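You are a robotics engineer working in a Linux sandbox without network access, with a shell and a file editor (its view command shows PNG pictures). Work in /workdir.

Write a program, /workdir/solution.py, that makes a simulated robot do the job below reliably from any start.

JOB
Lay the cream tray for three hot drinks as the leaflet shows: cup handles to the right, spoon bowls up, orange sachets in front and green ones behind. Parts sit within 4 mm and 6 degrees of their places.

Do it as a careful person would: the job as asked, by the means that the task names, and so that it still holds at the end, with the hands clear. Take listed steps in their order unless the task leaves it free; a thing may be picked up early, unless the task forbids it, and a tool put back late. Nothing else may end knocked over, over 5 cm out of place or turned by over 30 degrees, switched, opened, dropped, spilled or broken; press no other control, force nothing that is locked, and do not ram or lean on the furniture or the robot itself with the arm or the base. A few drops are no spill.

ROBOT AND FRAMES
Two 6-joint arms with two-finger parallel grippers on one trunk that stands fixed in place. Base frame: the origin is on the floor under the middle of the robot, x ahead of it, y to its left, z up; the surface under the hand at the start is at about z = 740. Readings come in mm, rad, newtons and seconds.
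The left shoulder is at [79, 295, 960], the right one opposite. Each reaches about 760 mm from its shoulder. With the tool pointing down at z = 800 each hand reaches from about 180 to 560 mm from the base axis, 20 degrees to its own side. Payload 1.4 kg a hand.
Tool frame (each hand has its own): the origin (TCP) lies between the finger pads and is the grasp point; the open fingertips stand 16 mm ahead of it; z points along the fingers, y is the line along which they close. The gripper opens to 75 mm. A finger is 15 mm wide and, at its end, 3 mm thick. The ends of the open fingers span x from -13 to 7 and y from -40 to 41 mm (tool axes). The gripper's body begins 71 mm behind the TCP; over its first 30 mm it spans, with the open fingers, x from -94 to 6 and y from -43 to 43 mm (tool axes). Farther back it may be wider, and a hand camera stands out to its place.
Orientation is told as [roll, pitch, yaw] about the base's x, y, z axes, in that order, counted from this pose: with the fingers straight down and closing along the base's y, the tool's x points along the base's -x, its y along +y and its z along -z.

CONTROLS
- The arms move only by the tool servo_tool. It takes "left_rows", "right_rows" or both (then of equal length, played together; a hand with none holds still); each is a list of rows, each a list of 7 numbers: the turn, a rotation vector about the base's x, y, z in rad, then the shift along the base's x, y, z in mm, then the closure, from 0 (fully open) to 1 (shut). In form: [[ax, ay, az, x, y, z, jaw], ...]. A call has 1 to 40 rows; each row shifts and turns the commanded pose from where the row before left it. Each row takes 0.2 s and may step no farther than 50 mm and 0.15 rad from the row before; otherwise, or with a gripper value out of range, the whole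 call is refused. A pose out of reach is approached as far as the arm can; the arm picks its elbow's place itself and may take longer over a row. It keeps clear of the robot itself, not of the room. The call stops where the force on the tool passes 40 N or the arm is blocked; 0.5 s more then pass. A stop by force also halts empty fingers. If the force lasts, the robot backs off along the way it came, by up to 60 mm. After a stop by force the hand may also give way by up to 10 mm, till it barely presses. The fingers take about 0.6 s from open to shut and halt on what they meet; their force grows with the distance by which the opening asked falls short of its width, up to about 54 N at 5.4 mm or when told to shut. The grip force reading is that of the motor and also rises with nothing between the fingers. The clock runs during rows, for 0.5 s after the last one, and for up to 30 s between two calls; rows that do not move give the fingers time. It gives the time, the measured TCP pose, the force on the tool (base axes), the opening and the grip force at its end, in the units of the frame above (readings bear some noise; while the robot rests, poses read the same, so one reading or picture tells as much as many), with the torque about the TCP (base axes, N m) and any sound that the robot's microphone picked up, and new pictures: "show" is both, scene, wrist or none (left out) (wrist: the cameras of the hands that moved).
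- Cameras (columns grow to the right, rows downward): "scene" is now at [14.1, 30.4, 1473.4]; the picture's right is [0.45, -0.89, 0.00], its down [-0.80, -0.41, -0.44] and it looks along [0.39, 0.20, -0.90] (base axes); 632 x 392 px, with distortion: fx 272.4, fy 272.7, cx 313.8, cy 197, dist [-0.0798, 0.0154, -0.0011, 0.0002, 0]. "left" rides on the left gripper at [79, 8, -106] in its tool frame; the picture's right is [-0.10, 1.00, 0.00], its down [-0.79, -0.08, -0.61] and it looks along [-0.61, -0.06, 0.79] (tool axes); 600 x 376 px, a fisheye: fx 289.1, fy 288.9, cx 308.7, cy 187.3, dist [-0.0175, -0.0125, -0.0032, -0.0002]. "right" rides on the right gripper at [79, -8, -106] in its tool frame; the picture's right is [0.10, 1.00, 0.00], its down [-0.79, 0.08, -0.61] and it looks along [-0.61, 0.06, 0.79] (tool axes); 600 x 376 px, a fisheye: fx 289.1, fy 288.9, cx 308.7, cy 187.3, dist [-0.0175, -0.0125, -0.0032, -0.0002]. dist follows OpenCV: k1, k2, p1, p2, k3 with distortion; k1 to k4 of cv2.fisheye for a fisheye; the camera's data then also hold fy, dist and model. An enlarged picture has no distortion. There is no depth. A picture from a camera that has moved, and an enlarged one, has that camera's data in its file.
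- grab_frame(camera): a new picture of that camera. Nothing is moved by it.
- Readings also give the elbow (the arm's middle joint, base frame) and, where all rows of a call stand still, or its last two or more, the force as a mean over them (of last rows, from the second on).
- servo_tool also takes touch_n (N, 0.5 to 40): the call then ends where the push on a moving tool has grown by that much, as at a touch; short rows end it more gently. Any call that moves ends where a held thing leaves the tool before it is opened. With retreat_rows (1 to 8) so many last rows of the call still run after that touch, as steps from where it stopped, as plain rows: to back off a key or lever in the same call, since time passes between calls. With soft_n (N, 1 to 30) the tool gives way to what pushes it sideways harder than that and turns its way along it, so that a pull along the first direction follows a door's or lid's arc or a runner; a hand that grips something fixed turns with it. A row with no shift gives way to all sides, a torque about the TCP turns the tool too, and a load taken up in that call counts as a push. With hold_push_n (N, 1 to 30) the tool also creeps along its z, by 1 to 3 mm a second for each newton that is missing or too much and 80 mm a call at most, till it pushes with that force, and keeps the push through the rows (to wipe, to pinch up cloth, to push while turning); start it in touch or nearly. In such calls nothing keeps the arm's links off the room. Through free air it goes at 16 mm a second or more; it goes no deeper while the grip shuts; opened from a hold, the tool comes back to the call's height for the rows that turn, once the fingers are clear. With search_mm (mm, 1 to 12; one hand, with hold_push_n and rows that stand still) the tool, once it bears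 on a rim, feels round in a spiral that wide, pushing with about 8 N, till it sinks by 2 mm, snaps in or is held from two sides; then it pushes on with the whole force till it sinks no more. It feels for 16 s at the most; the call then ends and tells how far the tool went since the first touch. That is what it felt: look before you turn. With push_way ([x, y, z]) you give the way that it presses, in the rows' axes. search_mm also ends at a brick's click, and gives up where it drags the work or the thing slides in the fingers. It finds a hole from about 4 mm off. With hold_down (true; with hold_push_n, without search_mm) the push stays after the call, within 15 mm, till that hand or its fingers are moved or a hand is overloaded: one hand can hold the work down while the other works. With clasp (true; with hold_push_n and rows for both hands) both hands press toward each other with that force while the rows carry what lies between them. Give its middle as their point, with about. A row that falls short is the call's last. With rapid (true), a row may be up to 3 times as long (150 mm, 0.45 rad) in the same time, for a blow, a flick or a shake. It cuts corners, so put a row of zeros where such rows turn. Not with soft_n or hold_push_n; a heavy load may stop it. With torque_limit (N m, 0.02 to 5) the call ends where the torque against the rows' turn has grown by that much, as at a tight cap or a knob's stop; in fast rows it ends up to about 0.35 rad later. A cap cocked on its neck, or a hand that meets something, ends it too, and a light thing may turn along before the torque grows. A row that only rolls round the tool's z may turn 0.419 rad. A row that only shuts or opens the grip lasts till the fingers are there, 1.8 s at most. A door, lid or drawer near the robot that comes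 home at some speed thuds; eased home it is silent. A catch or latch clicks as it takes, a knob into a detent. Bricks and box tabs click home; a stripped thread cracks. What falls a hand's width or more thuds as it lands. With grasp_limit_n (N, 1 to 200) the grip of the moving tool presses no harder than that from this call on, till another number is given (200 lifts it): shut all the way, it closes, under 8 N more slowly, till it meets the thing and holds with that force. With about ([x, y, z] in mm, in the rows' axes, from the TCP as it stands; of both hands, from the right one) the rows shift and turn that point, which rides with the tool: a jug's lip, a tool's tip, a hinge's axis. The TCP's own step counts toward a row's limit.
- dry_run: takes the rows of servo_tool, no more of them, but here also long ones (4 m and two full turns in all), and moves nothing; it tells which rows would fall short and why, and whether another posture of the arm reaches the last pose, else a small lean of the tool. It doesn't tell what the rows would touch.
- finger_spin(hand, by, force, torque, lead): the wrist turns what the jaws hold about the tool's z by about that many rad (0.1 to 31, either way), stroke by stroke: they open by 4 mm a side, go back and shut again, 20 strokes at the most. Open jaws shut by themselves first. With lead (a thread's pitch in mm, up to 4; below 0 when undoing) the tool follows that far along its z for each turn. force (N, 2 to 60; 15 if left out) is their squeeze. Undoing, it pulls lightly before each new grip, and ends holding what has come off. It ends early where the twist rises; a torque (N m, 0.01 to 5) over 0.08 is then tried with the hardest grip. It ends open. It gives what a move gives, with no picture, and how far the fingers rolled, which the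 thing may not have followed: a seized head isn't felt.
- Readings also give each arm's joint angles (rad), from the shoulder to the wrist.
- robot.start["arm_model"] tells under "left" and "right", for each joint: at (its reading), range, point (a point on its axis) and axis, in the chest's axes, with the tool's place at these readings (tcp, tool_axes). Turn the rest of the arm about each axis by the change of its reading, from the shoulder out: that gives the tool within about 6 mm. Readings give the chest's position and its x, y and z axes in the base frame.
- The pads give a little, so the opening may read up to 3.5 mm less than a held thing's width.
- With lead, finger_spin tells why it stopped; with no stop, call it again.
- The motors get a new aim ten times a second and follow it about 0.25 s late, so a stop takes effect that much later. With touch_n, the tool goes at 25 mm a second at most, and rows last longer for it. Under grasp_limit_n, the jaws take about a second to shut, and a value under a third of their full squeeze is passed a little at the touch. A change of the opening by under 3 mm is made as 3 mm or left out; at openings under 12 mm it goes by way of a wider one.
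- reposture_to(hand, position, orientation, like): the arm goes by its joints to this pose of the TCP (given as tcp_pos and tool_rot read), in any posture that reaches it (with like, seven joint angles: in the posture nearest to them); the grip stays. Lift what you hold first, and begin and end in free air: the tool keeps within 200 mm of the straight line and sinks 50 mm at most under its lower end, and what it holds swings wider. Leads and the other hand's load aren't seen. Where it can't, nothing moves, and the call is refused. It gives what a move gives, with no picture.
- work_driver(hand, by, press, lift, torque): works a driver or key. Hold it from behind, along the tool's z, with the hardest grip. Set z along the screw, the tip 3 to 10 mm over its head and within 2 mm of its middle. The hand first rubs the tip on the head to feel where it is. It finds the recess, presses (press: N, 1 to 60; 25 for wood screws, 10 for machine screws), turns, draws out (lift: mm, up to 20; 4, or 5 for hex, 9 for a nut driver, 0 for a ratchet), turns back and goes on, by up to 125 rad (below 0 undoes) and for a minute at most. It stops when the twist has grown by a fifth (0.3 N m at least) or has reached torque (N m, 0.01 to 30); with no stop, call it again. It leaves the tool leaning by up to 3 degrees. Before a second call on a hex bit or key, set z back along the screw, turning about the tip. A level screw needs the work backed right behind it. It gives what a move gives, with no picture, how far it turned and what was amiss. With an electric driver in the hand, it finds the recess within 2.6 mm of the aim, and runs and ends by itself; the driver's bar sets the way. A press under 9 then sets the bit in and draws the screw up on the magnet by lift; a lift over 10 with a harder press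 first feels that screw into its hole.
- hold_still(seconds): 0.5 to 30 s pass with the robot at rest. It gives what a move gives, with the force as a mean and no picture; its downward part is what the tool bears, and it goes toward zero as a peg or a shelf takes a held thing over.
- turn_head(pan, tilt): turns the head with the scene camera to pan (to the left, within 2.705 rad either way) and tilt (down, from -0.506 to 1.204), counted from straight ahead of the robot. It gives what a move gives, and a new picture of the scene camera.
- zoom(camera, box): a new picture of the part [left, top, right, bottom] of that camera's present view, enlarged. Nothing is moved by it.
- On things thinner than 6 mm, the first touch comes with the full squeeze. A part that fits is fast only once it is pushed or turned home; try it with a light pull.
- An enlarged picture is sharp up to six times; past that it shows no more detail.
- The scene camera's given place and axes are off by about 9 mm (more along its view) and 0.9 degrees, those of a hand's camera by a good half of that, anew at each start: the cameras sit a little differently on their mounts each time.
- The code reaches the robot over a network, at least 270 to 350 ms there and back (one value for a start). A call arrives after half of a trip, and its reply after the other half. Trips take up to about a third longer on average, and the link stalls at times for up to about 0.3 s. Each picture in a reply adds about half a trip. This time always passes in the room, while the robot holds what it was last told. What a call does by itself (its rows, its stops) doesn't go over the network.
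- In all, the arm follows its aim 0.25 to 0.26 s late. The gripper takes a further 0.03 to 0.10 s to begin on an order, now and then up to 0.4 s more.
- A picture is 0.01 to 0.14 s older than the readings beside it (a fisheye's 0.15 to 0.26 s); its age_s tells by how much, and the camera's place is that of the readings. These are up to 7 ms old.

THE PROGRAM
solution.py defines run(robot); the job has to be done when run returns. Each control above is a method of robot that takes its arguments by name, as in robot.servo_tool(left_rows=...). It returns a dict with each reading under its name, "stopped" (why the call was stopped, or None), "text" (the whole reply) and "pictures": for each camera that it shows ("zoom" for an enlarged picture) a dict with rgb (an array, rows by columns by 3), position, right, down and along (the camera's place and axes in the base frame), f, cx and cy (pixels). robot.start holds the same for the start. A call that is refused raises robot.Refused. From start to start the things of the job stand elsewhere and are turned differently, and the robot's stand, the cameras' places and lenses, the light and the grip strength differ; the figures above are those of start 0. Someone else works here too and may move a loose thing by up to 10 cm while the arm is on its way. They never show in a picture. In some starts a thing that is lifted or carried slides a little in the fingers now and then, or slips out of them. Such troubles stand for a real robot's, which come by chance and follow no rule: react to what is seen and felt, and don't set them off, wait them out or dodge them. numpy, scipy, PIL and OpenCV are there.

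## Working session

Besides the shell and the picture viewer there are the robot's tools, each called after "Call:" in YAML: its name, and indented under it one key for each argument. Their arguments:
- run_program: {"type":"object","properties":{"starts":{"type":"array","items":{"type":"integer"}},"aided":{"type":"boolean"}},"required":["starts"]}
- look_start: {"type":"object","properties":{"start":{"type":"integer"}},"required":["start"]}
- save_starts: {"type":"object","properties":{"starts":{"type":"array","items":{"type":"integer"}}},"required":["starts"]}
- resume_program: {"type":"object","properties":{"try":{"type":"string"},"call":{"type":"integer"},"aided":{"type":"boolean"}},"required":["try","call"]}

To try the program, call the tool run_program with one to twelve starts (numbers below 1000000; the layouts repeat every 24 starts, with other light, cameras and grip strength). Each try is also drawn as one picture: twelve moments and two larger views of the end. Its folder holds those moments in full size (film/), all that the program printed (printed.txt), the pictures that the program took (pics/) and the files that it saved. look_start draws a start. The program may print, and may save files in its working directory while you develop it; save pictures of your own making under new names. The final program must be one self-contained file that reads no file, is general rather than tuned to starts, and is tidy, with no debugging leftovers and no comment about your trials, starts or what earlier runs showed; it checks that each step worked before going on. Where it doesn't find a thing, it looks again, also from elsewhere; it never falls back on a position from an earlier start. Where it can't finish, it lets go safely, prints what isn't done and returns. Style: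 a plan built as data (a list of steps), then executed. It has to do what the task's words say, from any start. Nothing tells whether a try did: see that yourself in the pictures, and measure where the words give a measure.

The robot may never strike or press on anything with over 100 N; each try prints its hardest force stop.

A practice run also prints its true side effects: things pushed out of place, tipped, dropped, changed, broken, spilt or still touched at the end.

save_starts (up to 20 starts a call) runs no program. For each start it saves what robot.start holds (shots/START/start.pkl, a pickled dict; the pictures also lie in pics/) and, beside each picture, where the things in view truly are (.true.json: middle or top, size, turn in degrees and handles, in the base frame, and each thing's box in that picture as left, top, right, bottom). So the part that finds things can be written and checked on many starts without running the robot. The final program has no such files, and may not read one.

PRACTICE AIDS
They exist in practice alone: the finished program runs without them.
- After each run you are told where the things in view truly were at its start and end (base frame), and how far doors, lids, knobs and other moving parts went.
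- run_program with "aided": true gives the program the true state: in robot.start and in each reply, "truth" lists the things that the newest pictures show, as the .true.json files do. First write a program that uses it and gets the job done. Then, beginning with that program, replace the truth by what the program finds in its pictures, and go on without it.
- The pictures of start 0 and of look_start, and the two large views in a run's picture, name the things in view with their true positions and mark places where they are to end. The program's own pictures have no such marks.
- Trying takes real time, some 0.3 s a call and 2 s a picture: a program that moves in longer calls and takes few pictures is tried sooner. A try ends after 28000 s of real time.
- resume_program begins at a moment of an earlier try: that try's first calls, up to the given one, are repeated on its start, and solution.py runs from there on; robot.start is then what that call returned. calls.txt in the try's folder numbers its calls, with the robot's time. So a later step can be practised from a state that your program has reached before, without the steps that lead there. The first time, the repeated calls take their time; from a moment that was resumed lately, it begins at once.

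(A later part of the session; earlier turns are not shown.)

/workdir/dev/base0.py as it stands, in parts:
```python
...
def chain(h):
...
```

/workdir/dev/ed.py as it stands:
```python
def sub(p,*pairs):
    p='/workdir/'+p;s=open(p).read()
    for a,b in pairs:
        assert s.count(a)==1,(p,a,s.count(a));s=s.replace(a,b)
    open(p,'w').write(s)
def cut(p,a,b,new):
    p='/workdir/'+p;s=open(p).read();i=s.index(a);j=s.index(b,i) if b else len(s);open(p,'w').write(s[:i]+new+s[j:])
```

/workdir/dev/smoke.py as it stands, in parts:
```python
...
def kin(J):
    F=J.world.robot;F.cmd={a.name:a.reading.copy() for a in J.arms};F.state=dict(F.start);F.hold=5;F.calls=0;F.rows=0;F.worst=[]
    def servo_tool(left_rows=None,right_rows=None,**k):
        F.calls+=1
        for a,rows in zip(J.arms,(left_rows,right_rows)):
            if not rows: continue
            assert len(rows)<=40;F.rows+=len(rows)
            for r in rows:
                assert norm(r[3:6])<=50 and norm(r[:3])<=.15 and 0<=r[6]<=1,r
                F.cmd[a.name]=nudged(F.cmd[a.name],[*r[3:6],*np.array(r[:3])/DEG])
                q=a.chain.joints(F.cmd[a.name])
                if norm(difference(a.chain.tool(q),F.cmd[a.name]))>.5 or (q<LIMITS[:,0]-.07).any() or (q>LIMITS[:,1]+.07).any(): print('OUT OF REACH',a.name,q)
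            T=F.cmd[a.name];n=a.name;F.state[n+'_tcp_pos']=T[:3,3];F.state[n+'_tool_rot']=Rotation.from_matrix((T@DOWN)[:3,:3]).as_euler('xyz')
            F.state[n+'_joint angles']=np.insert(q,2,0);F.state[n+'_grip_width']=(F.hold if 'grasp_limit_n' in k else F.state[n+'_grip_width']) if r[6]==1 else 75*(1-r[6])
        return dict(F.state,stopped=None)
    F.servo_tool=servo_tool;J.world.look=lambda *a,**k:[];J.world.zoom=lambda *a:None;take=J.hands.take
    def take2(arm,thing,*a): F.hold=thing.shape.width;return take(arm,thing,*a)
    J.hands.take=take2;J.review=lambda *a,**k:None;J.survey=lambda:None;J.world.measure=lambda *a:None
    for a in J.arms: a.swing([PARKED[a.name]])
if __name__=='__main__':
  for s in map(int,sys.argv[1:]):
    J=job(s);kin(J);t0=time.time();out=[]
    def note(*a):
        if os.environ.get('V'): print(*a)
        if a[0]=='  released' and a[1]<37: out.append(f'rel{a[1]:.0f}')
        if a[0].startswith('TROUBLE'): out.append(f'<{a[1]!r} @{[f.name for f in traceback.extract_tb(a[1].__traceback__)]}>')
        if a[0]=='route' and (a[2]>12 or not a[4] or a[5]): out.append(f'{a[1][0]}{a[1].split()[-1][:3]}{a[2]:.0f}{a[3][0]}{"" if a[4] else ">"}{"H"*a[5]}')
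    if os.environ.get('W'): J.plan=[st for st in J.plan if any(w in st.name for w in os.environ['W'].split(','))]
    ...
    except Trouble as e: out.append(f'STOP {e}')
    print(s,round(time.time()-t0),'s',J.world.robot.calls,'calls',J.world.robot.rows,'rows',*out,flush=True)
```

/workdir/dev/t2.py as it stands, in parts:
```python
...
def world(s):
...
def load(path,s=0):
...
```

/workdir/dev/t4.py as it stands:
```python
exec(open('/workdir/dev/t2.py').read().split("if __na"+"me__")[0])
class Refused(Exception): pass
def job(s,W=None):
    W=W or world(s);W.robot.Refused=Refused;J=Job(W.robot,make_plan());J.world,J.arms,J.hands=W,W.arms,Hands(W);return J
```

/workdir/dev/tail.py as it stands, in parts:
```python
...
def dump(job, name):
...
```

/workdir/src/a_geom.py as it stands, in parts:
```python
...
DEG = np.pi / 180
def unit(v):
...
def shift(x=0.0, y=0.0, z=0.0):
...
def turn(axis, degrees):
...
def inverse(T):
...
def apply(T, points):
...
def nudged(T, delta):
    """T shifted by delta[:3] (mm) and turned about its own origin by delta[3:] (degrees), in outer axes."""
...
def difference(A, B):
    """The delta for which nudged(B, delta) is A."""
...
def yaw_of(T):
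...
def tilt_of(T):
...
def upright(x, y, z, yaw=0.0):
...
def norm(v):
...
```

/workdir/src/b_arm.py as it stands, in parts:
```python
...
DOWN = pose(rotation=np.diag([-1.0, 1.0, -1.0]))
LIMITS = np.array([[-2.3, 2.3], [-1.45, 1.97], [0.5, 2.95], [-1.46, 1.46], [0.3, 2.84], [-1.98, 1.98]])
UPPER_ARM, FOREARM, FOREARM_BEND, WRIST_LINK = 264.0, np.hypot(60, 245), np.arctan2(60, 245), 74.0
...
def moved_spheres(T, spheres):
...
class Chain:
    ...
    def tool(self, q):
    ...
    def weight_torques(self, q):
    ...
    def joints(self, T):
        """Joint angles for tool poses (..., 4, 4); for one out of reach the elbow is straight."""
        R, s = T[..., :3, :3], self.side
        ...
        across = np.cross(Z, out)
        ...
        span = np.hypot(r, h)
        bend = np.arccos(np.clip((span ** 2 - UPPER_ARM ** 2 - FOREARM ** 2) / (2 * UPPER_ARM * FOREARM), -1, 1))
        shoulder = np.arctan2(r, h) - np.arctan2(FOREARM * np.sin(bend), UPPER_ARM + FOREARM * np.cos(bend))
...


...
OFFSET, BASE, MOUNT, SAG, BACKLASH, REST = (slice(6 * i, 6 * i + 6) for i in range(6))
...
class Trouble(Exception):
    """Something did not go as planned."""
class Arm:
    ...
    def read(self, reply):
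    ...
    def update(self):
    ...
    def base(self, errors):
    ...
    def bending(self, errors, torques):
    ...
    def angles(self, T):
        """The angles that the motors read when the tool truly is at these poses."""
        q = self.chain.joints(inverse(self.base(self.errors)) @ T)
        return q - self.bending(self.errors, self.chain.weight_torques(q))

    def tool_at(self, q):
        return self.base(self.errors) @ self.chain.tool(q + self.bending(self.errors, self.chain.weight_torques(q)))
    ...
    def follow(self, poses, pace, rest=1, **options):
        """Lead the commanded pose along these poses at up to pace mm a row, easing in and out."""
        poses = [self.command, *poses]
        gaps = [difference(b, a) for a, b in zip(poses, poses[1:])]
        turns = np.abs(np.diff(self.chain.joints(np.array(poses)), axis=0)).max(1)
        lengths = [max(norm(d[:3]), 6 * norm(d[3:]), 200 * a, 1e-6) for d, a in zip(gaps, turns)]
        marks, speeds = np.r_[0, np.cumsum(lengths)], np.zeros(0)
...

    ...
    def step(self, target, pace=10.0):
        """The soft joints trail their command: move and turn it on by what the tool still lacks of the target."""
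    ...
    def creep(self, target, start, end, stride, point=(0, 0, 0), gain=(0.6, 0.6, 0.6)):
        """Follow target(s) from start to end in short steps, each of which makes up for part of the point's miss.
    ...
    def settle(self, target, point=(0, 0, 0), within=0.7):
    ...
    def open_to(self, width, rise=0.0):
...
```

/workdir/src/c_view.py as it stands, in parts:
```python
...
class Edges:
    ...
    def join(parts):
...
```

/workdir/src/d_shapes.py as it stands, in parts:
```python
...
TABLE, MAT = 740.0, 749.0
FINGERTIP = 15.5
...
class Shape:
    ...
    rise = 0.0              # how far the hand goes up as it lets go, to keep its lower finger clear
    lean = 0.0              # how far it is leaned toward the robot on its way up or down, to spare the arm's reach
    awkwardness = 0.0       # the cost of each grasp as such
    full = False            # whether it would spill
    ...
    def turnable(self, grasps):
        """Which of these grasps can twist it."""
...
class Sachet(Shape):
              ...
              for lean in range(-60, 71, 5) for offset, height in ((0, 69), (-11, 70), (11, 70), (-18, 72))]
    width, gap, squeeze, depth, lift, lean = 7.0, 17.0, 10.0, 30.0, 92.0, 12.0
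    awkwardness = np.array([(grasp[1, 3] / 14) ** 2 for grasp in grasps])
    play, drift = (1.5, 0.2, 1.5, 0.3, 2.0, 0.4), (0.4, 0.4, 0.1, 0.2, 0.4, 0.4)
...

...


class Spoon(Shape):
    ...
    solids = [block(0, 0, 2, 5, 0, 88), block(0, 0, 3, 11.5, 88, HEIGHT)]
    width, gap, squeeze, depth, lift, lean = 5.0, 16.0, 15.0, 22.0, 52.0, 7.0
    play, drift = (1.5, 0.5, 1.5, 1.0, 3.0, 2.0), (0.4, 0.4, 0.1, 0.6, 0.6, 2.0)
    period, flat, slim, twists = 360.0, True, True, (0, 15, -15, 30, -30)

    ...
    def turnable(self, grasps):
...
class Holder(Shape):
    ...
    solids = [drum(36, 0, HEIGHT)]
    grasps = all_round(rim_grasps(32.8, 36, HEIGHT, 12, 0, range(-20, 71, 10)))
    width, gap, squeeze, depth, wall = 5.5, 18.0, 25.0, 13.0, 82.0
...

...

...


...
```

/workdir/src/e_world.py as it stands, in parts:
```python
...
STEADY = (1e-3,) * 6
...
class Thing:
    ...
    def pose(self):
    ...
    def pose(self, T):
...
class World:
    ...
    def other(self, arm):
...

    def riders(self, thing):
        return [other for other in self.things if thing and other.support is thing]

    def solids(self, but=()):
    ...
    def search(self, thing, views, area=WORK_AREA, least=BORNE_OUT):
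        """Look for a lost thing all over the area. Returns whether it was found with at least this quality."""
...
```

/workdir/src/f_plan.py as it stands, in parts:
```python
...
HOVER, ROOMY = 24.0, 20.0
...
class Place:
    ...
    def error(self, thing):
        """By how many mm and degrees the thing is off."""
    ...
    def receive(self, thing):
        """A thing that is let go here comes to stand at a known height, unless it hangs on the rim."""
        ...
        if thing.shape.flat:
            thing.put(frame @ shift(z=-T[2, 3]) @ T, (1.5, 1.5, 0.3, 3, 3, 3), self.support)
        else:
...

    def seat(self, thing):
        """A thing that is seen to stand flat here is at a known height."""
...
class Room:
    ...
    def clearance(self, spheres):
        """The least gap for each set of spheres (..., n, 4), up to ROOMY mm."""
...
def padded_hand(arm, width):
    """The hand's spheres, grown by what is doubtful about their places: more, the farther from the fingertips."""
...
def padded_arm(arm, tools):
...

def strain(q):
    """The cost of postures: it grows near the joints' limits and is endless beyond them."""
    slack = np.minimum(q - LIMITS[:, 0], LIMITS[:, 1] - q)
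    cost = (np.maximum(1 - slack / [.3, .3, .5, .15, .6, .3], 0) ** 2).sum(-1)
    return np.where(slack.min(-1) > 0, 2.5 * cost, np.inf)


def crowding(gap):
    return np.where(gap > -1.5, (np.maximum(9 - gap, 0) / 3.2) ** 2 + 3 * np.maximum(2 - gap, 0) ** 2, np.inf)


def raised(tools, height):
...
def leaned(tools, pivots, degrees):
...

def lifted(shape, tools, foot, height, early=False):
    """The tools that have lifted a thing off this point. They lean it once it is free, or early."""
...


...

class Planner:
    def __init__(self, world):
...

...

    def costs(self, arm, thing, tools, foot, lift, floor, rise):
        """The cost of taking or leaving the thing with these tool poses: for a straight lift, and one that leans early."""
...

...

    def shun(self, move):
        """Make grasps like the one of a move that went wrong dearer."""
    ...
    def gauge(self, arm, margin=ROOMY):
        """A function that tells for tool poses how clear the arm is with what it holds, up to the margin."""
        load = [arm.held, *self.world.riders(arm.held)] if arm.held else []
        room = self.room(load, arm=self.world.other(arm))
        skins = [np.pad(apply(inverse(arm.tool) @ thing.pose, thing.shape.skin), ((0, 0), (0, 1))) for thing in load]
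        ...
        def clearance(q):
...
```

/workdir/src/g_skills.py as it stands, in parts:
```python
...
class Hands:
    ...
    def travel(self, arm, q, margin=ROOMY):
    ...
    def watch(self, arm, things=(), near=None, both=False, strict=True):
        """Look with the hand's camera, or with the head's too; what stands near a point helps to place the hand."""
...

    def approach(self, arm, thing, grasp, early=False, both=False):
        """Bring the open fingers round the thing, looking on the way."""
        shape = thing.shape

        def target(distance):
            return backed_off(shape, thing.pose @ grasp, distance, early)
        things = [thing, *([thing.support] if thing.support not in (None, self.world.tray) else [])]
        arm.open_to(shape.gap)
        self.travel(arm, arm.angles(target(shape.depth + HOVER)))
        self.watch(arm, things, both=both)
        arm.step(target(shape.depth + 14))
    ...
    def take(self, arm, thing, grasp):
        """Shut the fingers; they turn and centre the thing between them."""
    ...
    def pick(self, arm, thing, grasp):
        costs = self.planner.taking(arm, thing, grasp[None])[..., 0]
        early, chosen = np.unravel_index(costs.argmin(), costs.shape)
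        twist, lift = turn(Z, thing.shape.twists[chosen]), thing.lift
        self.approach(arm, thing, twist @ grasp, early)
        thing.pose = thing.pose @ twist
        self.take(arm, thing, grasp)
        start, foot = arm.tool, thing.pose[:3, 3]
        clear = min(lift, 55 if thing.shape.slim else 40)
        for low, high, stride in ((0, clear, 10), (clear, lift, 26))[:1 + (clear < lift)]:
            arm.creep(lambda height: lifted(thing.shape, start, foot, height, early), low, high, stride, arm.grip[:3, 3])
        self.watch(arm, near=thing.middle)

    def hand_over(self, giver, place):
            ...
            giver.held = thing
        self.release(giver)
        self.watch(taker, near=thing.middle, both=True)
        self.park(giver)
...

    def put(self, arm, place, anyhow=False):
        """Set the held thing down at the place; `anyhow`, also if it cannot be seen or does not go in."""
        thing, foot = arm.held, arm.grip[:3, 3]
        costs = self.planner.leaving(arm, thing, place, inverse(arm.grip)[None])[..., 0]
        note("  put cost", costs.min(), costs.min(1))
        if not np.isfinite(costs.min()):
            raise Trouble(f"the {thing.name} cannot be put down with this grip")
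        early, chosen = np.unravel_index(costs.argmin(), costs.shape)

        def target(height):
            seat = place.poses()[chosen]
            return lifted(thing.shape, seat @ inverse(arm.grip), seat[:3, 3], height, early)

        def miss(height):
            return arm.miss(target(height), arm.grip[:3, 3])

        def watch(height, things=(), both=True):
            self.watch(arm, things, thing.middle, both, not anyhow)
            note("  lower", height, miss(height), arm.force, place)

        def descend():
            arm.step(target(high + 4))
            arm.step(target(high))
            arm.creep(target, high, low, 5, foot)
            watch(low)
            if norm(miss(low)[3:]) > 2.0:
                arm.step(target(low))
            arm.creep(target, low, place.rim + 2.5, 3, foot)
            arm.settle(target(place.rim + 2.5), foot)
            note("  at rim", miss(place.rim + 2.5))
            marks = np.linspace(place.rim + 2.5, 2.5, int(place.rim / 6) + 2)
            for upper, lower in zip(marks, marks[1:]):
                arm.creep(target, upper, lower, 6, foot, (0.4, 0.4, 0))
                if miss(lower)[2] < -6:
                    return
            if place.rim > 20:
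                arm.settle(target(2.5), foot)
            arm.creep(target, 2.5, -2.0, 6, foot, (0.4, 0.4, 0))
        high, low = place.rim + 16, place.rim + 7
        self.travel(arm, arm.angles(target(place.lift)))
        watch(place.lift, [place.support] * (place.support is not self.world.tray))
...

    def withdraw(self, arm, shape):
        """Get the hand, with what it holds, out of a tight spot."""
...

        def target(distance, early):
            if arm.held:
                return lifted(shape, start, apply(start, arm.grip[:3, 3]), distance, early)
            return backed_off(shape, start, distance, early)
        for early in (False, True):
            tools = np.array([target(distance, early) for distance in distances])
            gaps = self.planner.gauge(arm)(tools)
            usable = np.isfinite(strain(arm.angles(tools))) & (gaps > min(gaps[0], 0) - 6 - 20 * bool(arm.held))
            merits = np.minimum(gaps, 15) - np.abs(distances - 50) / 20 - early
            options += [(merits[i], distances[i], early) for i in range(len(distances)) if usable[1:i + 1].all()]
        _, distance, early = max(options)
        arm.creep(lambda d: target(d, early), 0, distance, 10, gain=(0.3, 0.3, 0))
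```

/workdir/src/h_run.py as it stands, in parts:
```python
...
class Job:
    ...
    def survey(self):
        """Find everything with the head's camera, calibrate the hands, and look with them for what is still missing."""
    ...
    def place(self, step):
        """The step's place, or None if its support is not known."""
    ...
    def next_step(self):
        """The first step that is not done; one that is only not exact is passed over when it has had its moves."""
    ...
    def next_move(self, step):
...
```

```bash
cd /workdir/dev; cat > e.py <<'E'
from ed import *
sub('src/b_arm.py',
("LIMITS = np.array([[-2.3, 2.3], [-1.45, 1.97], [0.5, 2.95], [-1.46, 1.46], [0.3, 2.84], [-1.98, 1.98]])",
 "# The joints' usable ranges. The elbow is kept bent: near its straight pose, friction reads as a large force.\n"
 "LIMITS = np.array([[-2.5, 2.5], [-1.5, 2.03], [0.5, 3.02], [-1.525, 1.525], [0.2, 2.94], [-2.045, 2.045]])"),
("for one out of reach the elbow is straight.", "for one out of reach, those that come nearest."),
("        bend = np.arccos(np.clip((span ** 2 - UPPER_ARM ** 2 - FOREARM ** 2) / (2 * UPPER_ARM * FOREARM), -1, 1))",
 "        cosine = (span ** 2 - UPPER_ARM ** 2 - FOREARM ** 2) / (2 * UPPER_ARM * FOREARM)\n"
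 "        bend = np.arccos(np.clip(cosine, -1, np.cos(LIMITS[2, 0] - FOREARM_BEND)))"),
("        q = self.chain.joints(inverse(self.base(self.errors)) @ T)\n        return q - self.bending(self.errors, self.chain.weight_torques(q))",
 "        q = self.chain.joints(inverse(self.base(self.errors)) @ T)\n        return q - self.bending(self.errors, self.chain.weight_torques(q))\n\n"
 "    def slack(self, T):\n"
 "        \"\"\"How far each joint is from the ends of its range at these poses; none is left if they are out of reach.\"\"\"\n"
 "        q = self.angles(T)\n"
 "        reached = self.chain.joints(inverse(self.base(self.errors)) @ T)[..., 2:3] > LIMITS[2, 0] + 1e-3\n"
 "        return reached * np.minimum(q - LIMITS[:, 0], LIMITS[:, 1] - q)"),
)
E
echo
```

```text
(no output)
```

```bash
cd /workdir/dev; cat > e.py <<'E'
from ed import *
sub('src/b_arm.py',
("LIMITS = np.array([[-2.3, 2.3], [-1.45, 1.97], [0.5, 2.95], [-1.46, 1.46], [0.3, 2.84], [-1.98, 1.98]])",
 "# The joints' ranges for commands, and the narrower ones for plans.\n"
 "# The elbow is kept bent: near its straight pose, friction reads as a large force.\n"
 "RANGES = np.array([[-2.5, 2.5], [-1.5, 2.04], [0.48, 3.03], [-1.525, 1.525], [0.2, 2.94], [-2.045, 2.045]])\n"
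 "LIMITS = RANGES + np.outer([0.1, 0.05, 0.08, 0.025, 0.1, 0.035], [1, -1])"),
("for one out of reach the elbow is straight.", "for one out of reach, those that come nearest."),
("        bend = np.arccos(np.clip((span ** 2 - UPPER_ARM ** 2 - FOREARM ** 2) / (2 * UPPER_ARM * FOREARM), -1, 1))",
 "        cosine = (span ** 2 - UPPER_ARM ** 2 - FOREARM ** 2) / (2 * UPPER_ARM * FOREARM)\n"
 "        bend = np.arccos(np.clip(cosine, -1, np.cos(RANGES[2, 0] - FOREARM_BEND)))"),
("        poses = [self.command, *poses]\n        gaps = [difference(b, a) for a, b in zip(poses, poses[1:])]\n        turns = np.abs(np.diff(self.chain.joints(np.array(poses)), axis=0)).max(1)\n",
 "        postures = np.clip(self.chain.joints(np.array([self.command, *poses])), *RANGES.T)\n"
 "        poses = [self.command, *self.chain.tool(postures[1:])]\n"
 "        gaps = [difference(b, a) for a, b in zip(poses, poses[1:])]\n        turns = np.abs(np.diff(postures, axis=0)).max(1)\n"),
)
sub('src/d_shapes.py',
("    lean = 0.0              # how far it is leaned toward the robot on its way up or down, to spare the arm's reach\n",
 "    drop = 0.0              # how far above its place it is let go, to slide down by itself\n"
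 "    leans = [([0], [0])]    # the styles of lifting it: heights, and how far it leans to the robot there to spare the reach\n"),
("    width, gap, squeeze, depth, lift, lean = 7.0, 17.0, 10.0, 30.0, 92.0, 12.0\n",
 "    width, gap, squeeze, depth, lift = 7.0, 17.0, 10.0, 30.0, 92.0\n"
 "    leans = [([54, 84], [0, 12]), ([0, 30, 92], [0, 10, 14]), ([0, 30, 92], [2.5, 12, 17])]\n"),
("    width, gap, squeeze, depth, lift, lean = 5.0, 16.0, 15.0, 22.0, 52.0, 7.0\n",
 "    width, gap, squeeze, depth, lift, drop = 5.0, 16.0, 15.0, 22.0, 52.0, 22.0\n"
 "    leans = [([54, 84], [0, 7]), ([0, 22, 50, 82], [0, 3, 7, 11]), ([0, 22, 50, 82], [2.5, 6, 10, 15])]\n"),
("HEIGHT, 12, 0, range(-20, 71, 10)))", "HEIGHT, 12, 0, range(-40, 71, 10)))"),
)
cut('src/f_plan.py', 'def strain(q):', 'def crowding', '''def strain(q):
    """The cost of postures: it grows toward the joints' limits, at last steeply, and is endless beyond them."""
    slack = np.minimum(q - LIMITS[:, 0], LIMITS[:, 1] - q)
    cost = sum(weight * np.maximum(1 - slack / zone, 0) ** 2
               for weight, zone in ((2.5, [.3, .3, .45, .19, .6, .33]), (14, [.1, .1, .16, .07, .1, .07]))).sum(-1)
    return np.where(slack.min(-1) > 0, cost, np.inf)


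''')
cut('src/f_plan.py', 'def lifted(', 'class Planner', '''def lifted(shape, tools, foot, height, style=0):
    """The tools that have lifted a thing, in this style, off this point."""
    return raised(leaned(tools, foot, np.interp(height, *shape.leans[style])), height)


def backed_off(shape, tools, distance, style=0):
    """The tools moved back out of a grasp: upward, as far as that lies in the plane of the fingers."""
    closing = tools[..., :3, 1]
    way = -tools[..., :3, 2] if shape.slim else unit(Z - closing * closing[..., 2:])
    lean = np.interp(distance, *shape.leans[style]) - shape.leans[style][1][0]
    return pose(way * distance) @ leaned(tools, apply(tools, FINGERTIP * Z), lean)


''')
cut('src/f_plan.py', '    def costs(self', '    def shun(', '''    def costs(self, arm, thing, tools, foot, heights, rise, rooms):
        """For each style, the cost of moving the thing between these heights and of the open hand's way at the lower.

        `rooms` hold what the hand has to keep clear of with the thing and without it.
        """
        shape, flat = thing.shape, tools.reshape(-1, 4, 4)
        _, first, index = np.unique(np.round(flat.reshape(-1, 16) + 0.0013, 2), axis=0, return_index=True, return_inverse=True)
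        flat, depth = flat[first], shape.depth - heights[0]
        costs = np.full((len(shape.leans), len(flat)), np.inf)
        for style in range(len(costs)):
            holding = np.array([lifted(shape, flat, foot, height, style) for height in np.linspace(*heights, 4)])
            free = np.array([backed_off(shape, raised(holding[0], rise), distance, style)
                             for distance in (0, depth / 2, depth, depth + HOVER)])
            cost = strain(arm.angles(np.vstack([holding, free]))).max(0) + 2 * style
            cost += (np.arccos(np.clip(-flat[:, 2, 2], -1, 1)) / (35 * DEG)) ** 2
            usable = np.flatnonzero(cost < costs.min(0))
            if len(usable):
                gaps = [rooms[0].clearance(moved_spheres(holding[:, usable], padded_hand(arm, shape.width))),
                        rooms[1].clearance(moved_spheres(free[:, usable], padded_hand(arm, shape.gap))),
                        rooms[0].clearance(padded_arm(arm, holding[::3, usable]))]
                costs[style, usable] = cost[usable] + crowding(np.vstack(gaps).min(0))
        return costs[:, index.ravel()].reshape(len(costs), *tools.shape[:-2])

    def taking(self, arm, thing, grasps):
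        """Costs by the style, the twist and the grasp."""
        shape, T = thing.shape, thing.pose
        floor = min(MAT, apply(T, shape.skin)[:, 2].min() + 18 * np.sin(tilt_of(T) * DEG))
        twists = np.array(shape.twists[:None if tilt_of(T) < 8 else 1])[:, None]
        tools = T @ np.array([turn(Z, twist) for twist in twists])[:, None] @ grasps
        twisting = np.where(shape.turnable(grasps) | (twists == 0), (twists / 20) ** 2, np.inf)
        rooms = self.room(self.world.load(thing), floor), self.room([thing], floor)
        return self.costs(arm, thing, tools, T[:3, 3], (0, thing.lift), 0.0, rooms) + twisting

    def leaving(self, arm, thing, place, grasps):
        """Costs by the style, the place's turn and the grasp."""
        poses, shape, room = place.poses(), thing.shape, self.room(self.world.load(thing))
        return self.costs(arm, thing, poses[:, None] @ grasps, poses[0, :3, 3], (shape.drop, place.lift), shape.rise, (room, room))

''')
sub('src/f_plan.py',
("        load = [arm.held, *self.world.riders(arm.held)] if arm.held else []\n", "        load = self.world.load(arm.held)\n"))
sub('src/e_world.py',
("    def riders(self, thing):\n        return [other for other in self.things if thing and other.support is thing]\n",
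 "    def load(self, thing):\n        \"\"\"The thing, if there is one, and all that stands on it.\"\"\"\n"
 "        return [thing, *(other for other in self.things if other.support is thing)] if thing else []\n"))
sub('src/g_skills.py',
("""    def approach(self, arm, thing, grasp, early=False, both=False):
        \"\"\"Bring the open fingers round the thing, looking on the way.\"\"\"
        shape = thing.shape

        def target(distance):
            return backed_off(shape, thing.pose @ grasp, distance, early)
""", """    def approach(self, arm, thing, grasp, style=0, both=False):
        \"\"\"Bring the open fingers round the thing, looking on the way.\"\"\"
        shape = thing.shape

        def target(distance):
            return backed_off(shape, lifted(shape, thing.pose @ grasp, thing.pose[:3, 3], 0, style), distance, style)
"""),
("""HOVER)))
        self.watch(arm, things, both=both)""", """HOVER)))
        self.watch(arm, things, both=True)"""),
("""        early, chosen = np.unravel_index(costs.argmin(), costs.shape)
        twist, lift = turn(Z, thing.shape.twists[chosen]), thing.lift
        self.approach(arm, thing, twist @ grasp, early)
        thing.pose = thing.pose @ twist
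        self.take(arm, thing, grasp)
        start, foot = arm.tool, thing.pose[:3, 3]
        clear = min(lift, 55 if thing.shape.slim else 40)
        for low, high, stride in ((0, clear, 10), (clear, lift, 26))[:1 + (clear < lift)]:
            arm.creep(lambda height: lifted(thing.shape, start, foot, height, early), low, high, stride, arm.grip[:3, 3])
""", """        style, chosen = np.unravel_index(costs.argmin(), costs.shape)
        shape, twist, lift = thing.shape, turn(Z, thing.shape.twists[chosen]), thing.lift
        self.approach(arm, thing, twist @ grasp, style)
        thing.pose = lifted(shape, thing.pose @ twist, thing.pose[:3, 3], 0, style)
        self.take(arm, thing, grasp)
        foot = thing.pose[:3, 3]
        start, clear = leaned(arm.tool, foot, -shape.leans[style][1][0]), min(lift, 55 if shape.slim else 40)
        for low, high, stride in ((0, clear, 10), (clear, lift, 26))[:1 + (clear < lift)]:
            arm.creep(lambda height: lifted(shape, start, foot, height, style), low, high, stride, arm.grip[:3, 3])
"""),
("        early, chosen = np.unravel_index(costs.argmin(), costs.shape)\n\n        def target(height):\n            seat = place.poses()[chosen]\n            return lifted(thing.shape, seat @ inverse(arm.grip), seat[:3, 3], height, early)",
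 "        style, chosen = np.unravel_index(costs.argmin(), costs.shape)\n\n        def target(height):\n            seat = place.poses()[chosen]\n            return lifted(thing.shape, seat @ inverse(arm.grip), seat[:3, 3], height, style)"),
("""        def target(distance, early):
            if arm.held:
                return lifted(shape, start, apply(start, arm.grip[:3, 3]), distance, early)
            return backed_off(shape, start, distance, early)
        for early in (False, True):
            tools = np.array([target(distance, early) for distance in distances])""",
"""        def target(distance, style):
            if arm.held:
                return lifted(shape, start, apply(start, arm.grip[:3, 3]), distance, style)
            return backed_off(shape, start, distance, style)
        for style in range(len(shape.leans[:2])):
            tools = np.array([target(distance, style) for distance in distances])"""),
("np.abs(distances - 50) / 20 - early\n            options += [(merits[i], distances[i], early) for", "np.abs(distances - 50) / 20 - style\n            options += [(merits[i], distances[i], style) for"),
("        _, distance, early = max(options)\n        arm.creep(lambda d: target(d, early), 0,", "        _, distance, style = max(options)\n        arm.creep(lambda d: target(d, style), 0,"),
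)
E
python3 e.py; grep -n "early\|\.lean\b\|riders" ../src/*.py
```

```text
(no output)
```

```bash
cd /workdir/dev; cat > e.py <<'E'
from ed import *
cut('src/g_skills.py', '    def put(self', '    def withdraw', '''    def put(self, arm, place, anyhow=False):
        """Set the held thing down at the place; `anyhow`, also if it cannot be seen or does not go in."""
        thing, foot = arm.held, arm.grip[:3, 3]
        costs = self.planner.leaving(arm, thing, place, inverse(arm.grip)[None])[..., 0]
        note("  put cost", costs.min(), costs.min(1))
        if not np.isfinite(costs.min()):
            raise Trouble(f"the {thing.name} cannot be put down with this grip")
        style, chosen = np.unravel_index(costs.argmin(), costs.shape)
        high, low, edge, end = place.rim + 16, place.rim + 7, place.rim + 2.5, thing.shape.drop

        def target(height):
            seat = place.poses()[chosen]
            return lifted(thing.shape, seat @ inverse(arm.grip), seat[:3, 3], height, style)

        def miss(height):
            return arm.miss(target(height), arm.grip[:3, 3])

        def watch(height, things=(), both=True):
            self.watch(arm, things, thing.middle, both, not anyhow)
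            note("  lower", height, miss(height), arm.force, place)

        def line_up():
            arm.step(target(high + 4))
            arm.step(target(high))
            arm.creep(target, high, low, 5, foot)
            watch(low)
            if norm(miss(low)[3:]) > 2.0:
                arm.step(target(low))
            arm.creep(target, low, edge, 3, foot)
            arm.settle(target(edge), foot)
            note("  at rim", miss(edge))

        def descend():
            marks = np.linspace(edge, end + 2.5, int((place.rim - end) / 6) + 2)
            for upper, lower in zip(marks, marks[1:]):
                arm.creep(target, upper, lower, 6, foot, (0.4, 0.4, 0.3))
                if miss(lower)[2] < (-4 if arm.force[2] > 5 else -12):
                    return
            if not end:
                if place.rim > 20:
                    arm.settle(target(2.5), foot)
                arm.creep(target, 2.5, -2.0, 6, foot, (0.4, 0.4, 0))
        self.travel(arm, arm.angles(target(place.lift)))
        watch(place.lift, [place.support] * (place.support is not self.world.tray))
        for last in (False, False, True):
            line_up()
            descend()
            watch(end, both=False)
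            down = -miss(end)[2] < max(2.2, (place.rim - end) / 3)
            true = end or norm(miss(0)[:2]) < 2.2 and (thing.shape.flat or place.error(thing)[1] < 3.2)
            if down and (true or last) or anyhow and last:
                break
            arm.creep(target, end - miss(end)[2], high, 12, foot)
        else:
            raise Trouble(f"the {thing.name} does not go down into its place")
        self.release(arm, thing.shape.depth - end, style)
        place.receive(thing)
        self.watch(arm, [thing], both=True)
        place.seat(thing)
        note("placed", place, thing)

    def release(self, arm, depth, style=0):
        """Open the fingers, which lie this deep along the thing, and back them off: straight, if the arm reaches."""
        shape, start = arm.held.shape, raised(arm.tool, arm.held.shape.rise)
        arm.held = None
        arm.open_to(shape.gap, shape.rise)
        straight = [distance for distance in depth + np.arange(4, HOVER + 1, 4)
                    if strain(arm.angles(backed_off(shape, start, distance))) < 5]
        arm.creep(lambda distance: backed_off(shape, start, distance, 0 if straight else style), 0,
                  max(straight, default=depth + HOVER), 9)
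        note("  released", max(straight, default=0) - depth)

''')
sub('src/g_skills.py', ("        self.release(giver)\n", "        self.release(giver, thing.shape.depth)\n"))
sub('src/f_plan.py',
("""            thing.put(frame @ shift(z=-T[2, 3]) @ T, (1.5, 1.5, 0.3, 3, 3, 3), self.support)""",
 """            thing.put(frame @ turn(Z, yaw_of(T)), (1.5, 1.5, 0.3, 3, 3, 4), self.support)"""))
sub('dev/smoke.py',
("if a[0]=='  released' and a[1]<37: out.append(f'rel{a[1]:.0f}')", "if a[0]=='  released' and a[1]<4: out.append('rel')"),
("    J=job(s);kin(J);t0=time.time();out=[]", """    J=job(s%24)
    if s>=24:
        E=pickle.load(open('/workdir/dev/errs.pkl','rb'));rng=np.random.default_rng(s)
        for a in J.arms: a.errors=E[rng.integers(len(E))].copy();a.errors[[7,9,11]]*=a.side;a.update()
    kin(J);t0=time.time();out=[]"""),
("F.worst=[]", "F.worst=[9,0]"),
("                if norm(difference(a.chain.tool(q)", "                F.worst=[min(F.worst[0],q[2]),max(F.worst[1],q[3])]\n                if norm(difference(a.chain.tool(q)"),
("(q<LIMITS[:,0]-.07).any() or (q>LIMITS[:,1]+.07).any()", "(q<RANGES[:,0]-.01).any() or (q>RANGES[:,1]+.01).any()"),
("    print(s,round(time.time()-t0),'s',J.world.robot.calls,'calls',J.world.robot.rows,'rows',*out,flush=True)",
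 "    print(s,s%24,J.world.tray.pose[:2,3].round().astype(int),J.world.robot.calls,np.array(J.world.robot.worst),*out,flush=True)"),
("(a[2]>12 or not a[4] or a[5])", "(a[2]>(20 if a[5] or not a[4] else 9) or not a[4] and a[1]=='spoon')"),
)
E
python3 e.py; cat > mkerrs.py <<'E'
exec(open('/workdir/dev/t4.py').read())
import re
E=[]
for f in sorted(glob.glob('/workdir/runs/0[2-9]*/survey.pkl')):
    s=int(re.search(r'start(\d+)',f).group(1));D=pickle.load(open(f,'rb'))
    tr=[t for t in json.load(open(f'/workdir/shots/{s%24}/pics/000_scene.true.json'))['things'] if 'tray' in t['name']][0]
    M=upright(*tr['centre'][:2],749,tr['yaw']+90)@inverse(D['things'][0][3])
    for side,(e,C,q) in zip((1,-1),D['arms']):
        foot=shift(60,300*side,960);e=e.copy();e[BASE]=difference(M@nudged(foot,e[BASE]),foot);e[REST]=0
        print(s,side,e[OFFSET],e[BASE]);e[[7,9,11]]*=side
        if s>=24: E.append(e)
pickle.dump(E,open('/workdir/dev/errs.pkl','wb'))
E
python3 mkerrs.py | tail -28
```

```text
47 1 [ 0.26 -0.27  0.16  0.92  0.34 -0.44] [ 7.42 -1.3   0.82  0.14 -0.31  0.32]
47 -1 [ 0.07 -0.07 -0.57 -0.63 -0.87  0.77] [ 3.08 -6.86 -1.26  0.08  0.02  0.52]
25 1 [ 0.08 -0.3  -0.51 -2.04  0.37  1.28] [-8.52 -1.5   1.01  0.   -0.14  0.2 ]
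25 -1 [-0.22 -0.21 -0.08 -0.72 -0.71 -1.05] [-1.07  1.11  0.05 -0.31 -0.65  0.11]
28 1 [ 0.69 -0.11  0.01 -1.02  2.9   0.02] [-1.64 -3.1   1.92  0.1  -0.33 -0.13]
28 -1 [-0.13 -0.28 -0.24 -1.83 -1.3  -0.12] [-2.52 -6.01  0.82 -0.08  0.2   0.21]
37 1 [ 0.24 -0.43 -0.79 -2.99  1.01 -1.34] [-13.93  -1.62   0.1   -0.06  -0.21  -0.05]
37 -1 [ 0.3  -0.18  0.11  0.86  1.42 -1.87] [ 6.94  1.75 -0.27 -0.45 -0.6   0.29]
42 1 [-0.05 -0.24 -0.    1.07 -1.44  2.01] [ 6.88  1.93  0.08  0.18 -0.3   0.52]
42 -1 [ 0.01 -0.2  -0.36  3.49  1.81  2.75] [14.12  0.93 -2.61 -0.29 -0.23  0.51]
43 1 [-0.06 -0.27 -0.46 -2.37 -0.83 -1.06] [-10.64  -3.68   1.2    0.01  -0.25   0.81]
43 -1 [ 0.75 -0.13 -0.14 -0.88  1.68 -3.7 ] [ 9.63 -4.45  1.47 -0.18 -0.1   1.26]
50 1 [-0.04  0.17 -0.22 -1.32  0.09  1.85] [-3.59  0.69  1.28  0.3  -0.65  0.1 ]
50 -1 [-0.05 -0.17 -0.14 -2.89  0.68 -0.77] [-11.62   2.7   -0.88  -0.44  -0.99   0.05]
53 1 [-0.58 -0.07  0.12  0.93 -3.68 -1.09] [ 7.57  6.35  1.45  0.11 -0.28 -0.01]
53 -1 [ 0.41  0.08 -0.14  0.88  1.   -1.99] [ 6.25  1.4   0.11 -0.1  -0.01 -0.12]
56 1 [-0.34 -0.43 -0.31 -1.18 -1.2   2.39] [-4.1   3.62 -0.22  0.18 -0.3  -0.08]
56 -1 [ 0.1  -0.42 -0.38 -2.84  0.36  2.25] [-13.21   1.31  -0.25  -0.24  -0.59  -0.26]
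58 1 [-0.35 -0.02  0.14  4.69 -2.67 -2.92] [22.63  1.74 -3.01 -0.07 -0.59  0.43]
58 -1 [-0.05 -0.36 -0.05 -0.77 -0.16 -1.36] [ 0.2   0.35  0.24 -0.29 -0.44  0.18]
60 1 [ 0.05 -0.15 -0.04  1.76 -0.93 -1.52] [ 9.4  -1.41 -0.5   0.03 -0.29  0.56]
60 -1 [-0.34 -0.39  0.16 -1.41 -0.2   0.37] [-2.34  0.49 -0.26 -0.39 -0.84  0.4 ]
65 1 [ 0.37 -0.13 -0.33 -0.69 -0.29  1.6 ] [-2.18  0.09  1.03  0.02 -0.39  0.78]
65 -1 [-0.1   0.35 -0.06  3.61  1.11  1.  ] [19.58 -2.12 -0.84  0.11 -0.07  0.94]
70 1 [ 0.14  0.07 -0.36  4.28  1.64 -3.41] [18.99 -1.03 -1.31 -0.08 -0.39 -0.66]
70 -1 [ 0.8  -0.51  0.35 -1.17  1.56 -0.46] [ 0.79  0.08  0.87 -0.51 -0.7  -0.06]
0 1 [-0.11 -0.26 -0.44 -1.67  0.64 -2.93] [-6.53 -1.76  1.96 -0.1   0.04 -0.4 ]
0 -1 [ 0.87 -0.08 -0.69 -0.84  0.93 -0.92] [ 1.2  -2.43 -0.68 -0.31 -0.15  0.1 ]
```

```bash
cd /workdir/dev; cat > e.py <<'E'
from ed import *
cut('dev/smoke.py', "        E=pickle.load", "    kin(J);t0", """        rng=np.random.default_rng(s)
        for a in J.arms:
            e=a.errors;e[OFFSET]=rng.normal(size=6)*[.4,.25,.4,2.2,1.6,1.9]
            if s//24<3: e[3]=(-4.5,4.5)[s//24-1]
            e[6:9]=(a.chain.tool(a.q)-a.chain.tool(a.q+DEG*e[OFFSET]))[:3,3]+rng.normal(size=3)*[2,2,1];e[10]=-.35;a.update()
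""")
E
python3 e.py; cat > all.sh <<'E'
#!/bin/bash
# all.sh script first
cd /workdir; f=${2:-0}; (TRUE=1 python3 dev/$1 $(seq $f $((f+11))) > /tmp/a.txt 2>&1 &  TRUE=1 python3 dev/$1 $(seq $((f+12)) $((f+23))) > /tmp/b.txt 2>&1; wait); cat /tmp/a.txt /tmp/b.txt | cut -c1-260
E
time ./all.sh smoke.py 24
```

```text
24 0 [420 270] 764 [0.58 1.46] hhol21l sspo11l> sspo11l>
25 1 [466 186] 827 [0.67 1.49] psac12l osac10l rel
26 2 [420 220] 765 [0.73 1.46] sspo10l> sspo13l> sspo9l rsau11l
27 3 [420 220] 765 [0.67 1.46] sspo11l> sspo14l> sspo11l
28 4 [470 170] 808 [0.66 1.41] psac13l osac11l rel psac19l rel osac27r> osac14l sspo18l>
29 5 [416 235] 765 [0.72 1.41] sspo11l> sspo12l> rsau11l
30 6 [420 170] 807 [0.71 1.44] psac9l psac10l sspo14l>
31 7 [416 301] 723 [0.73 1.44] sspo10l> sspo10l>
32 8 [412 152] 716 [0.65 1.43] psac9r psac10l sspo13l> sspo11l rsau11l
33 9 [420 220] 821 [0.72 1.4 ] sspo12l> sspo16l>
34 10 [470 170] 804 [0.68 1.46] psac14l osac12l psac19l osac21r> sspo20l>
35 11 [420 170] 806 [0.7  1.49] sspo11l> rsau12l
36 12 [470 170] 802 [0.66 1.46] psac12l osac11l psac17l osac26r> osac12l sspo18l>
37 13 [470 120] 899 [0.68 1.45] gsac10l psac10l osac13l gsac10l psac21r> psac10l osac10l sspo22r>H
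38 14 [470 141] 865 [0.65 1.42] gsac11l psac10l osac13l gsac11l rel psac26l rel osac24r> osac10l sspo22r>H
39 15 [420 270] 765 [0.74 1.47] sspo12l> sspo12l> rsau10l
40 16 [418 208] 750 [0.72 1.39] sspo12l> rsau10l
41 17 [420 270] 765 [0.69 1.46] sspo12l> sspo12l> rsau10l
42 18 [420 120] 757 [0.64 1.45] psac11l
43 19 [468 241] 832 [0.65 1.46] gsac11l psac12l osac10l gsac26r> gsac12l rel rel osac28l> hhol10l
44 20 [420 170] 805 [0.73 1.46] sspo12l> rsau10l
45 21 [420 270] 764 [0.72 1.46] sspo11l> sspo11l> rsau10l
46 22 [470 133] 860 [0.67 1.46] gsac10l psac10l osac12l gsac9l psac20l rel sspo21r>H
47 23 [470 220] 789 [0.67 1.46] gsac9l rel psac12l osac10l gsac20r> gsac10l psac22l rel osac24r> osac13l rel
real	5m12.339s
user	9m39.829s
sys	0m6.415s
```

```bash
cd /workdir/dev; cat > t13.py <<'E'
exec(open('/workdir/dev/smoke.py').read().split("if __na"+"me__")[0])
def errs(J,s):
    rng=np.random.default_rng(s)
    for a in J.arms:
        e=a.errors;e[OFFSET]=rng.normal(size=6)*[.4,.25,.4,2.2,1.6,1.9]
        if s//24<3: e[3]=(0,-4.5,4.5)[s//24]
        e[6:9]=(a.chain.tool(a.q)-a.chain.tool(a.q+DEG*e[OFFSET]))[:3,3]+rng.normal(size=3)*[2,2,1];e[10]=-.35;a.update()
def play(J):
    out=[]
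    while (st:=J.next_step()):
        J.moves[st]+=1
        try: m=J.next_move(st)
        except Trouble: out.append((99,'X'));break
        t=m.thing;P=J.hands.planner;c=P.leaving(m.arm,t,m.goal,m.grasp[None])[...,0];k=np.unravel_index(c.argmin(),c.shape)[1]
        out.append((P.taking(m.arm,t,m.grasp[None]).min(),m.arm.name[0]+'%.0f'%(np.arccos(-m.grasp[2,2])/DEG)));out.append((c.min(),'' if m.final else '>'))
        t.put(m.goal.poses()[k],STEADY,m.goal.support)
    return out
if __name__=='__main__':
  for s in map(int,sys.argv[1:]):
    for order in ((5,3,1,4,2,0),(4,2,0,5,3,1),(0,2,4,1,3,5)):
        J=job(s%24);errs(J,s);by=dict(zip((5,3,1,4,2,0),J.plan));J.plan=[by[i] for i in order];o=play(J)
        print(s,J.world.tray.pose[:2,3].round().astype(int),order[0],'sum %.0f max %.0f n %d'%(sum(c for c,_ in o),max(c for c,_ in o),len(o)/2),' '.join(f'{o[i][1]}:{o[i][0]:.0f}/{o[i+1][0]:.0f}{o[i+1][1]}' for i in range(0,len(o)-1,2)),flush=True)
E
export TRUE=1; (python3 t13.py 24 25 28 31 > /tmp/a.txt 2>&1 & python3 t13.py 38 42 43 47 > /tmp/b.txt 2>&1; wait); cat /tmp/a.txt /tmp/b.txt
```

```text
24 [420 270] 5 sum 25 max 4 n 7 l15:2/0 l25:2/1 l20:1/1 l35:4/4 l25:3/2 r20:3/0> l15:1/1
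24 [420 270] 4 sum 25 max 5 n 6 l15:2/0 l25:2/2 l20:1/1 l35:4/1 l35:2/3 l45:3/5
24 [420 270] 0 sum 25 max 5 n 6 l20:2/1 l25:2/2 l15:1/1 l45:5/2 l35:2/3 l35:2/3
25 [466 186] 5 sum 68 max 8 n 9 l45:5/3 l50:6/4 l55:4/4 r20:4/1> l45:2/5 l55:8/5> l0:0/1 r20:6/1> l45:2/5
25 [466 186] 4 sum 69 max 7 n 9 l35:6/3 l50:7/2> l0:0/1 l45:7/5 r20:4/1> l45:2/3 l55:7/7 r20:6/1> l45:2/4
25 [466 186] 0 sum 72 max 8 n 9 l50:8/4 l50:8/2> l5:0/1 l45:2/8 r20:8/1> l45:2/2 l55:7/7 r20:3/1> l45:2/6
28 [470 170] 5 sum 82 max 9 n 8 l45:6/3 l50:7/4 l55:5/4 r20:4/1> l50:2/6 l55:9/8 r35:8/1> l50:7/5
28 [470 170] 4 sum 87 max 13 n 8 l40:6/4 l50:7/6 l45:7/4 r20:4/1> l50:2/3 l55:13/7 r35:8/1> l55:5/7
28 [470 170] 0 sum 90 max 13 n 10 l50:7/3 l55:9/3> l0:0/1 l45:4/7 r30:13/1> r20:1/1> l50:2/2 l55:13/7 r20:3/1> l45:3/6
31 [416 301] 5 sum 21 max 5 n 6 l10:1/0 l20:1/1 l15:1/1 l20:4/1 l20:1/2 l25:5/3
31 [416 301] 4 sum 17 max 4 n 6 l10:1/0 l15:2/1 l10:1/1 l25:2/1 l25:1/2 l35:2/4
31 [416 301] 0 sum 17 max 4 n 6 l15:1/1 l15:2/1 l10:0/1 l35:4/1 l25:1/2 l25:1/2
38 [470 141] 5 sum 89 max 13 n 9 l55:5/5 r15:1/1> l55:4/4 l65:5/6 r20:4/1> l55:4/7 l65:12/13 r20:9/1> l55:3/5
38 [470 141] 4 sum 93 max 10 n 10 l50:8/5 r15:1/1> l45:7/4 l55:8/5 r20:4/1> l55:4/5 r15:10/0> l55:3/7 r20:9/1> l55:3/7
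38 [470 141] 0 sum 105 max 13 n 10 l60:7/5 r50:10/7> l0:1/2 l50:6/9 r20:13/1> l55:4/4 r15:12/1> l55:3/7 r20:3/1> l55:3/8
42 [420 120] 5 sum 37 max 5 n 7 l45:4/2 r35:2/4 r30:1/2 r5:0/1> l45:3/2 l60:5/5 l50:3/4
42 [420 120] 4 sum 33 max 4 n 9 l45:4/2 r35:3/1> l0:0/1 r35:3/1> l55:4/4 r0:0/0> l50:2/2 r5:0/0> l45:2/4
42 [420 120] 0 sum 34 max 4 n 9 l50:4/2 r35:3/1> l0:0/1 l45:2/3 r35:3/1 r0:0/0> l45:2/4 r0:0/0> l45:2/4
43 [468 241] 5 sum 88 max 10 n 9 l35:5/5 l50:5/6 l40:6/3 r20:5/5> l30:6/6 l40:8/4> l5:0/2 l65:10/4> l35:4/5
43 [468 241] 4 sum 101 max 18 n 7 l30:6/6 l45:7/7 l45:6/2> r35:18/2> l40:6/6 l55:9/8 l55:7/10
43 [468 241] 0 sum 97 max 18 n 10 l35:7/3 l45:7/2> l0:0/2 l45:2/2> l0:0/7 r35:18/2> l45:7/2 l55:7/10 l60:4/3> l35:4/9
47 [470 220] 5 sum 85 max 13 n 8 l35:5/4 l45:7/5 l40:6/3 r20:4/2> l35:4/6 l55:8/13 r30:6/1> l45:5/6
47 [470 220] 4 sum 83 max 12 n 8 l35:5/6 l45:6/7 l45:6/2> r20:12/2> l35:4/4 r20:3/2> l45:2/5 l55:7/9
47 [470 220] 0 sum 79 max 9 n 10 l45:6/5 l45:7/2> l5:0/2 l45:2/2> l5:0/5 r25:8/1> l45:7/2 l55:7/9 r20:3/2> l45:2/8
```

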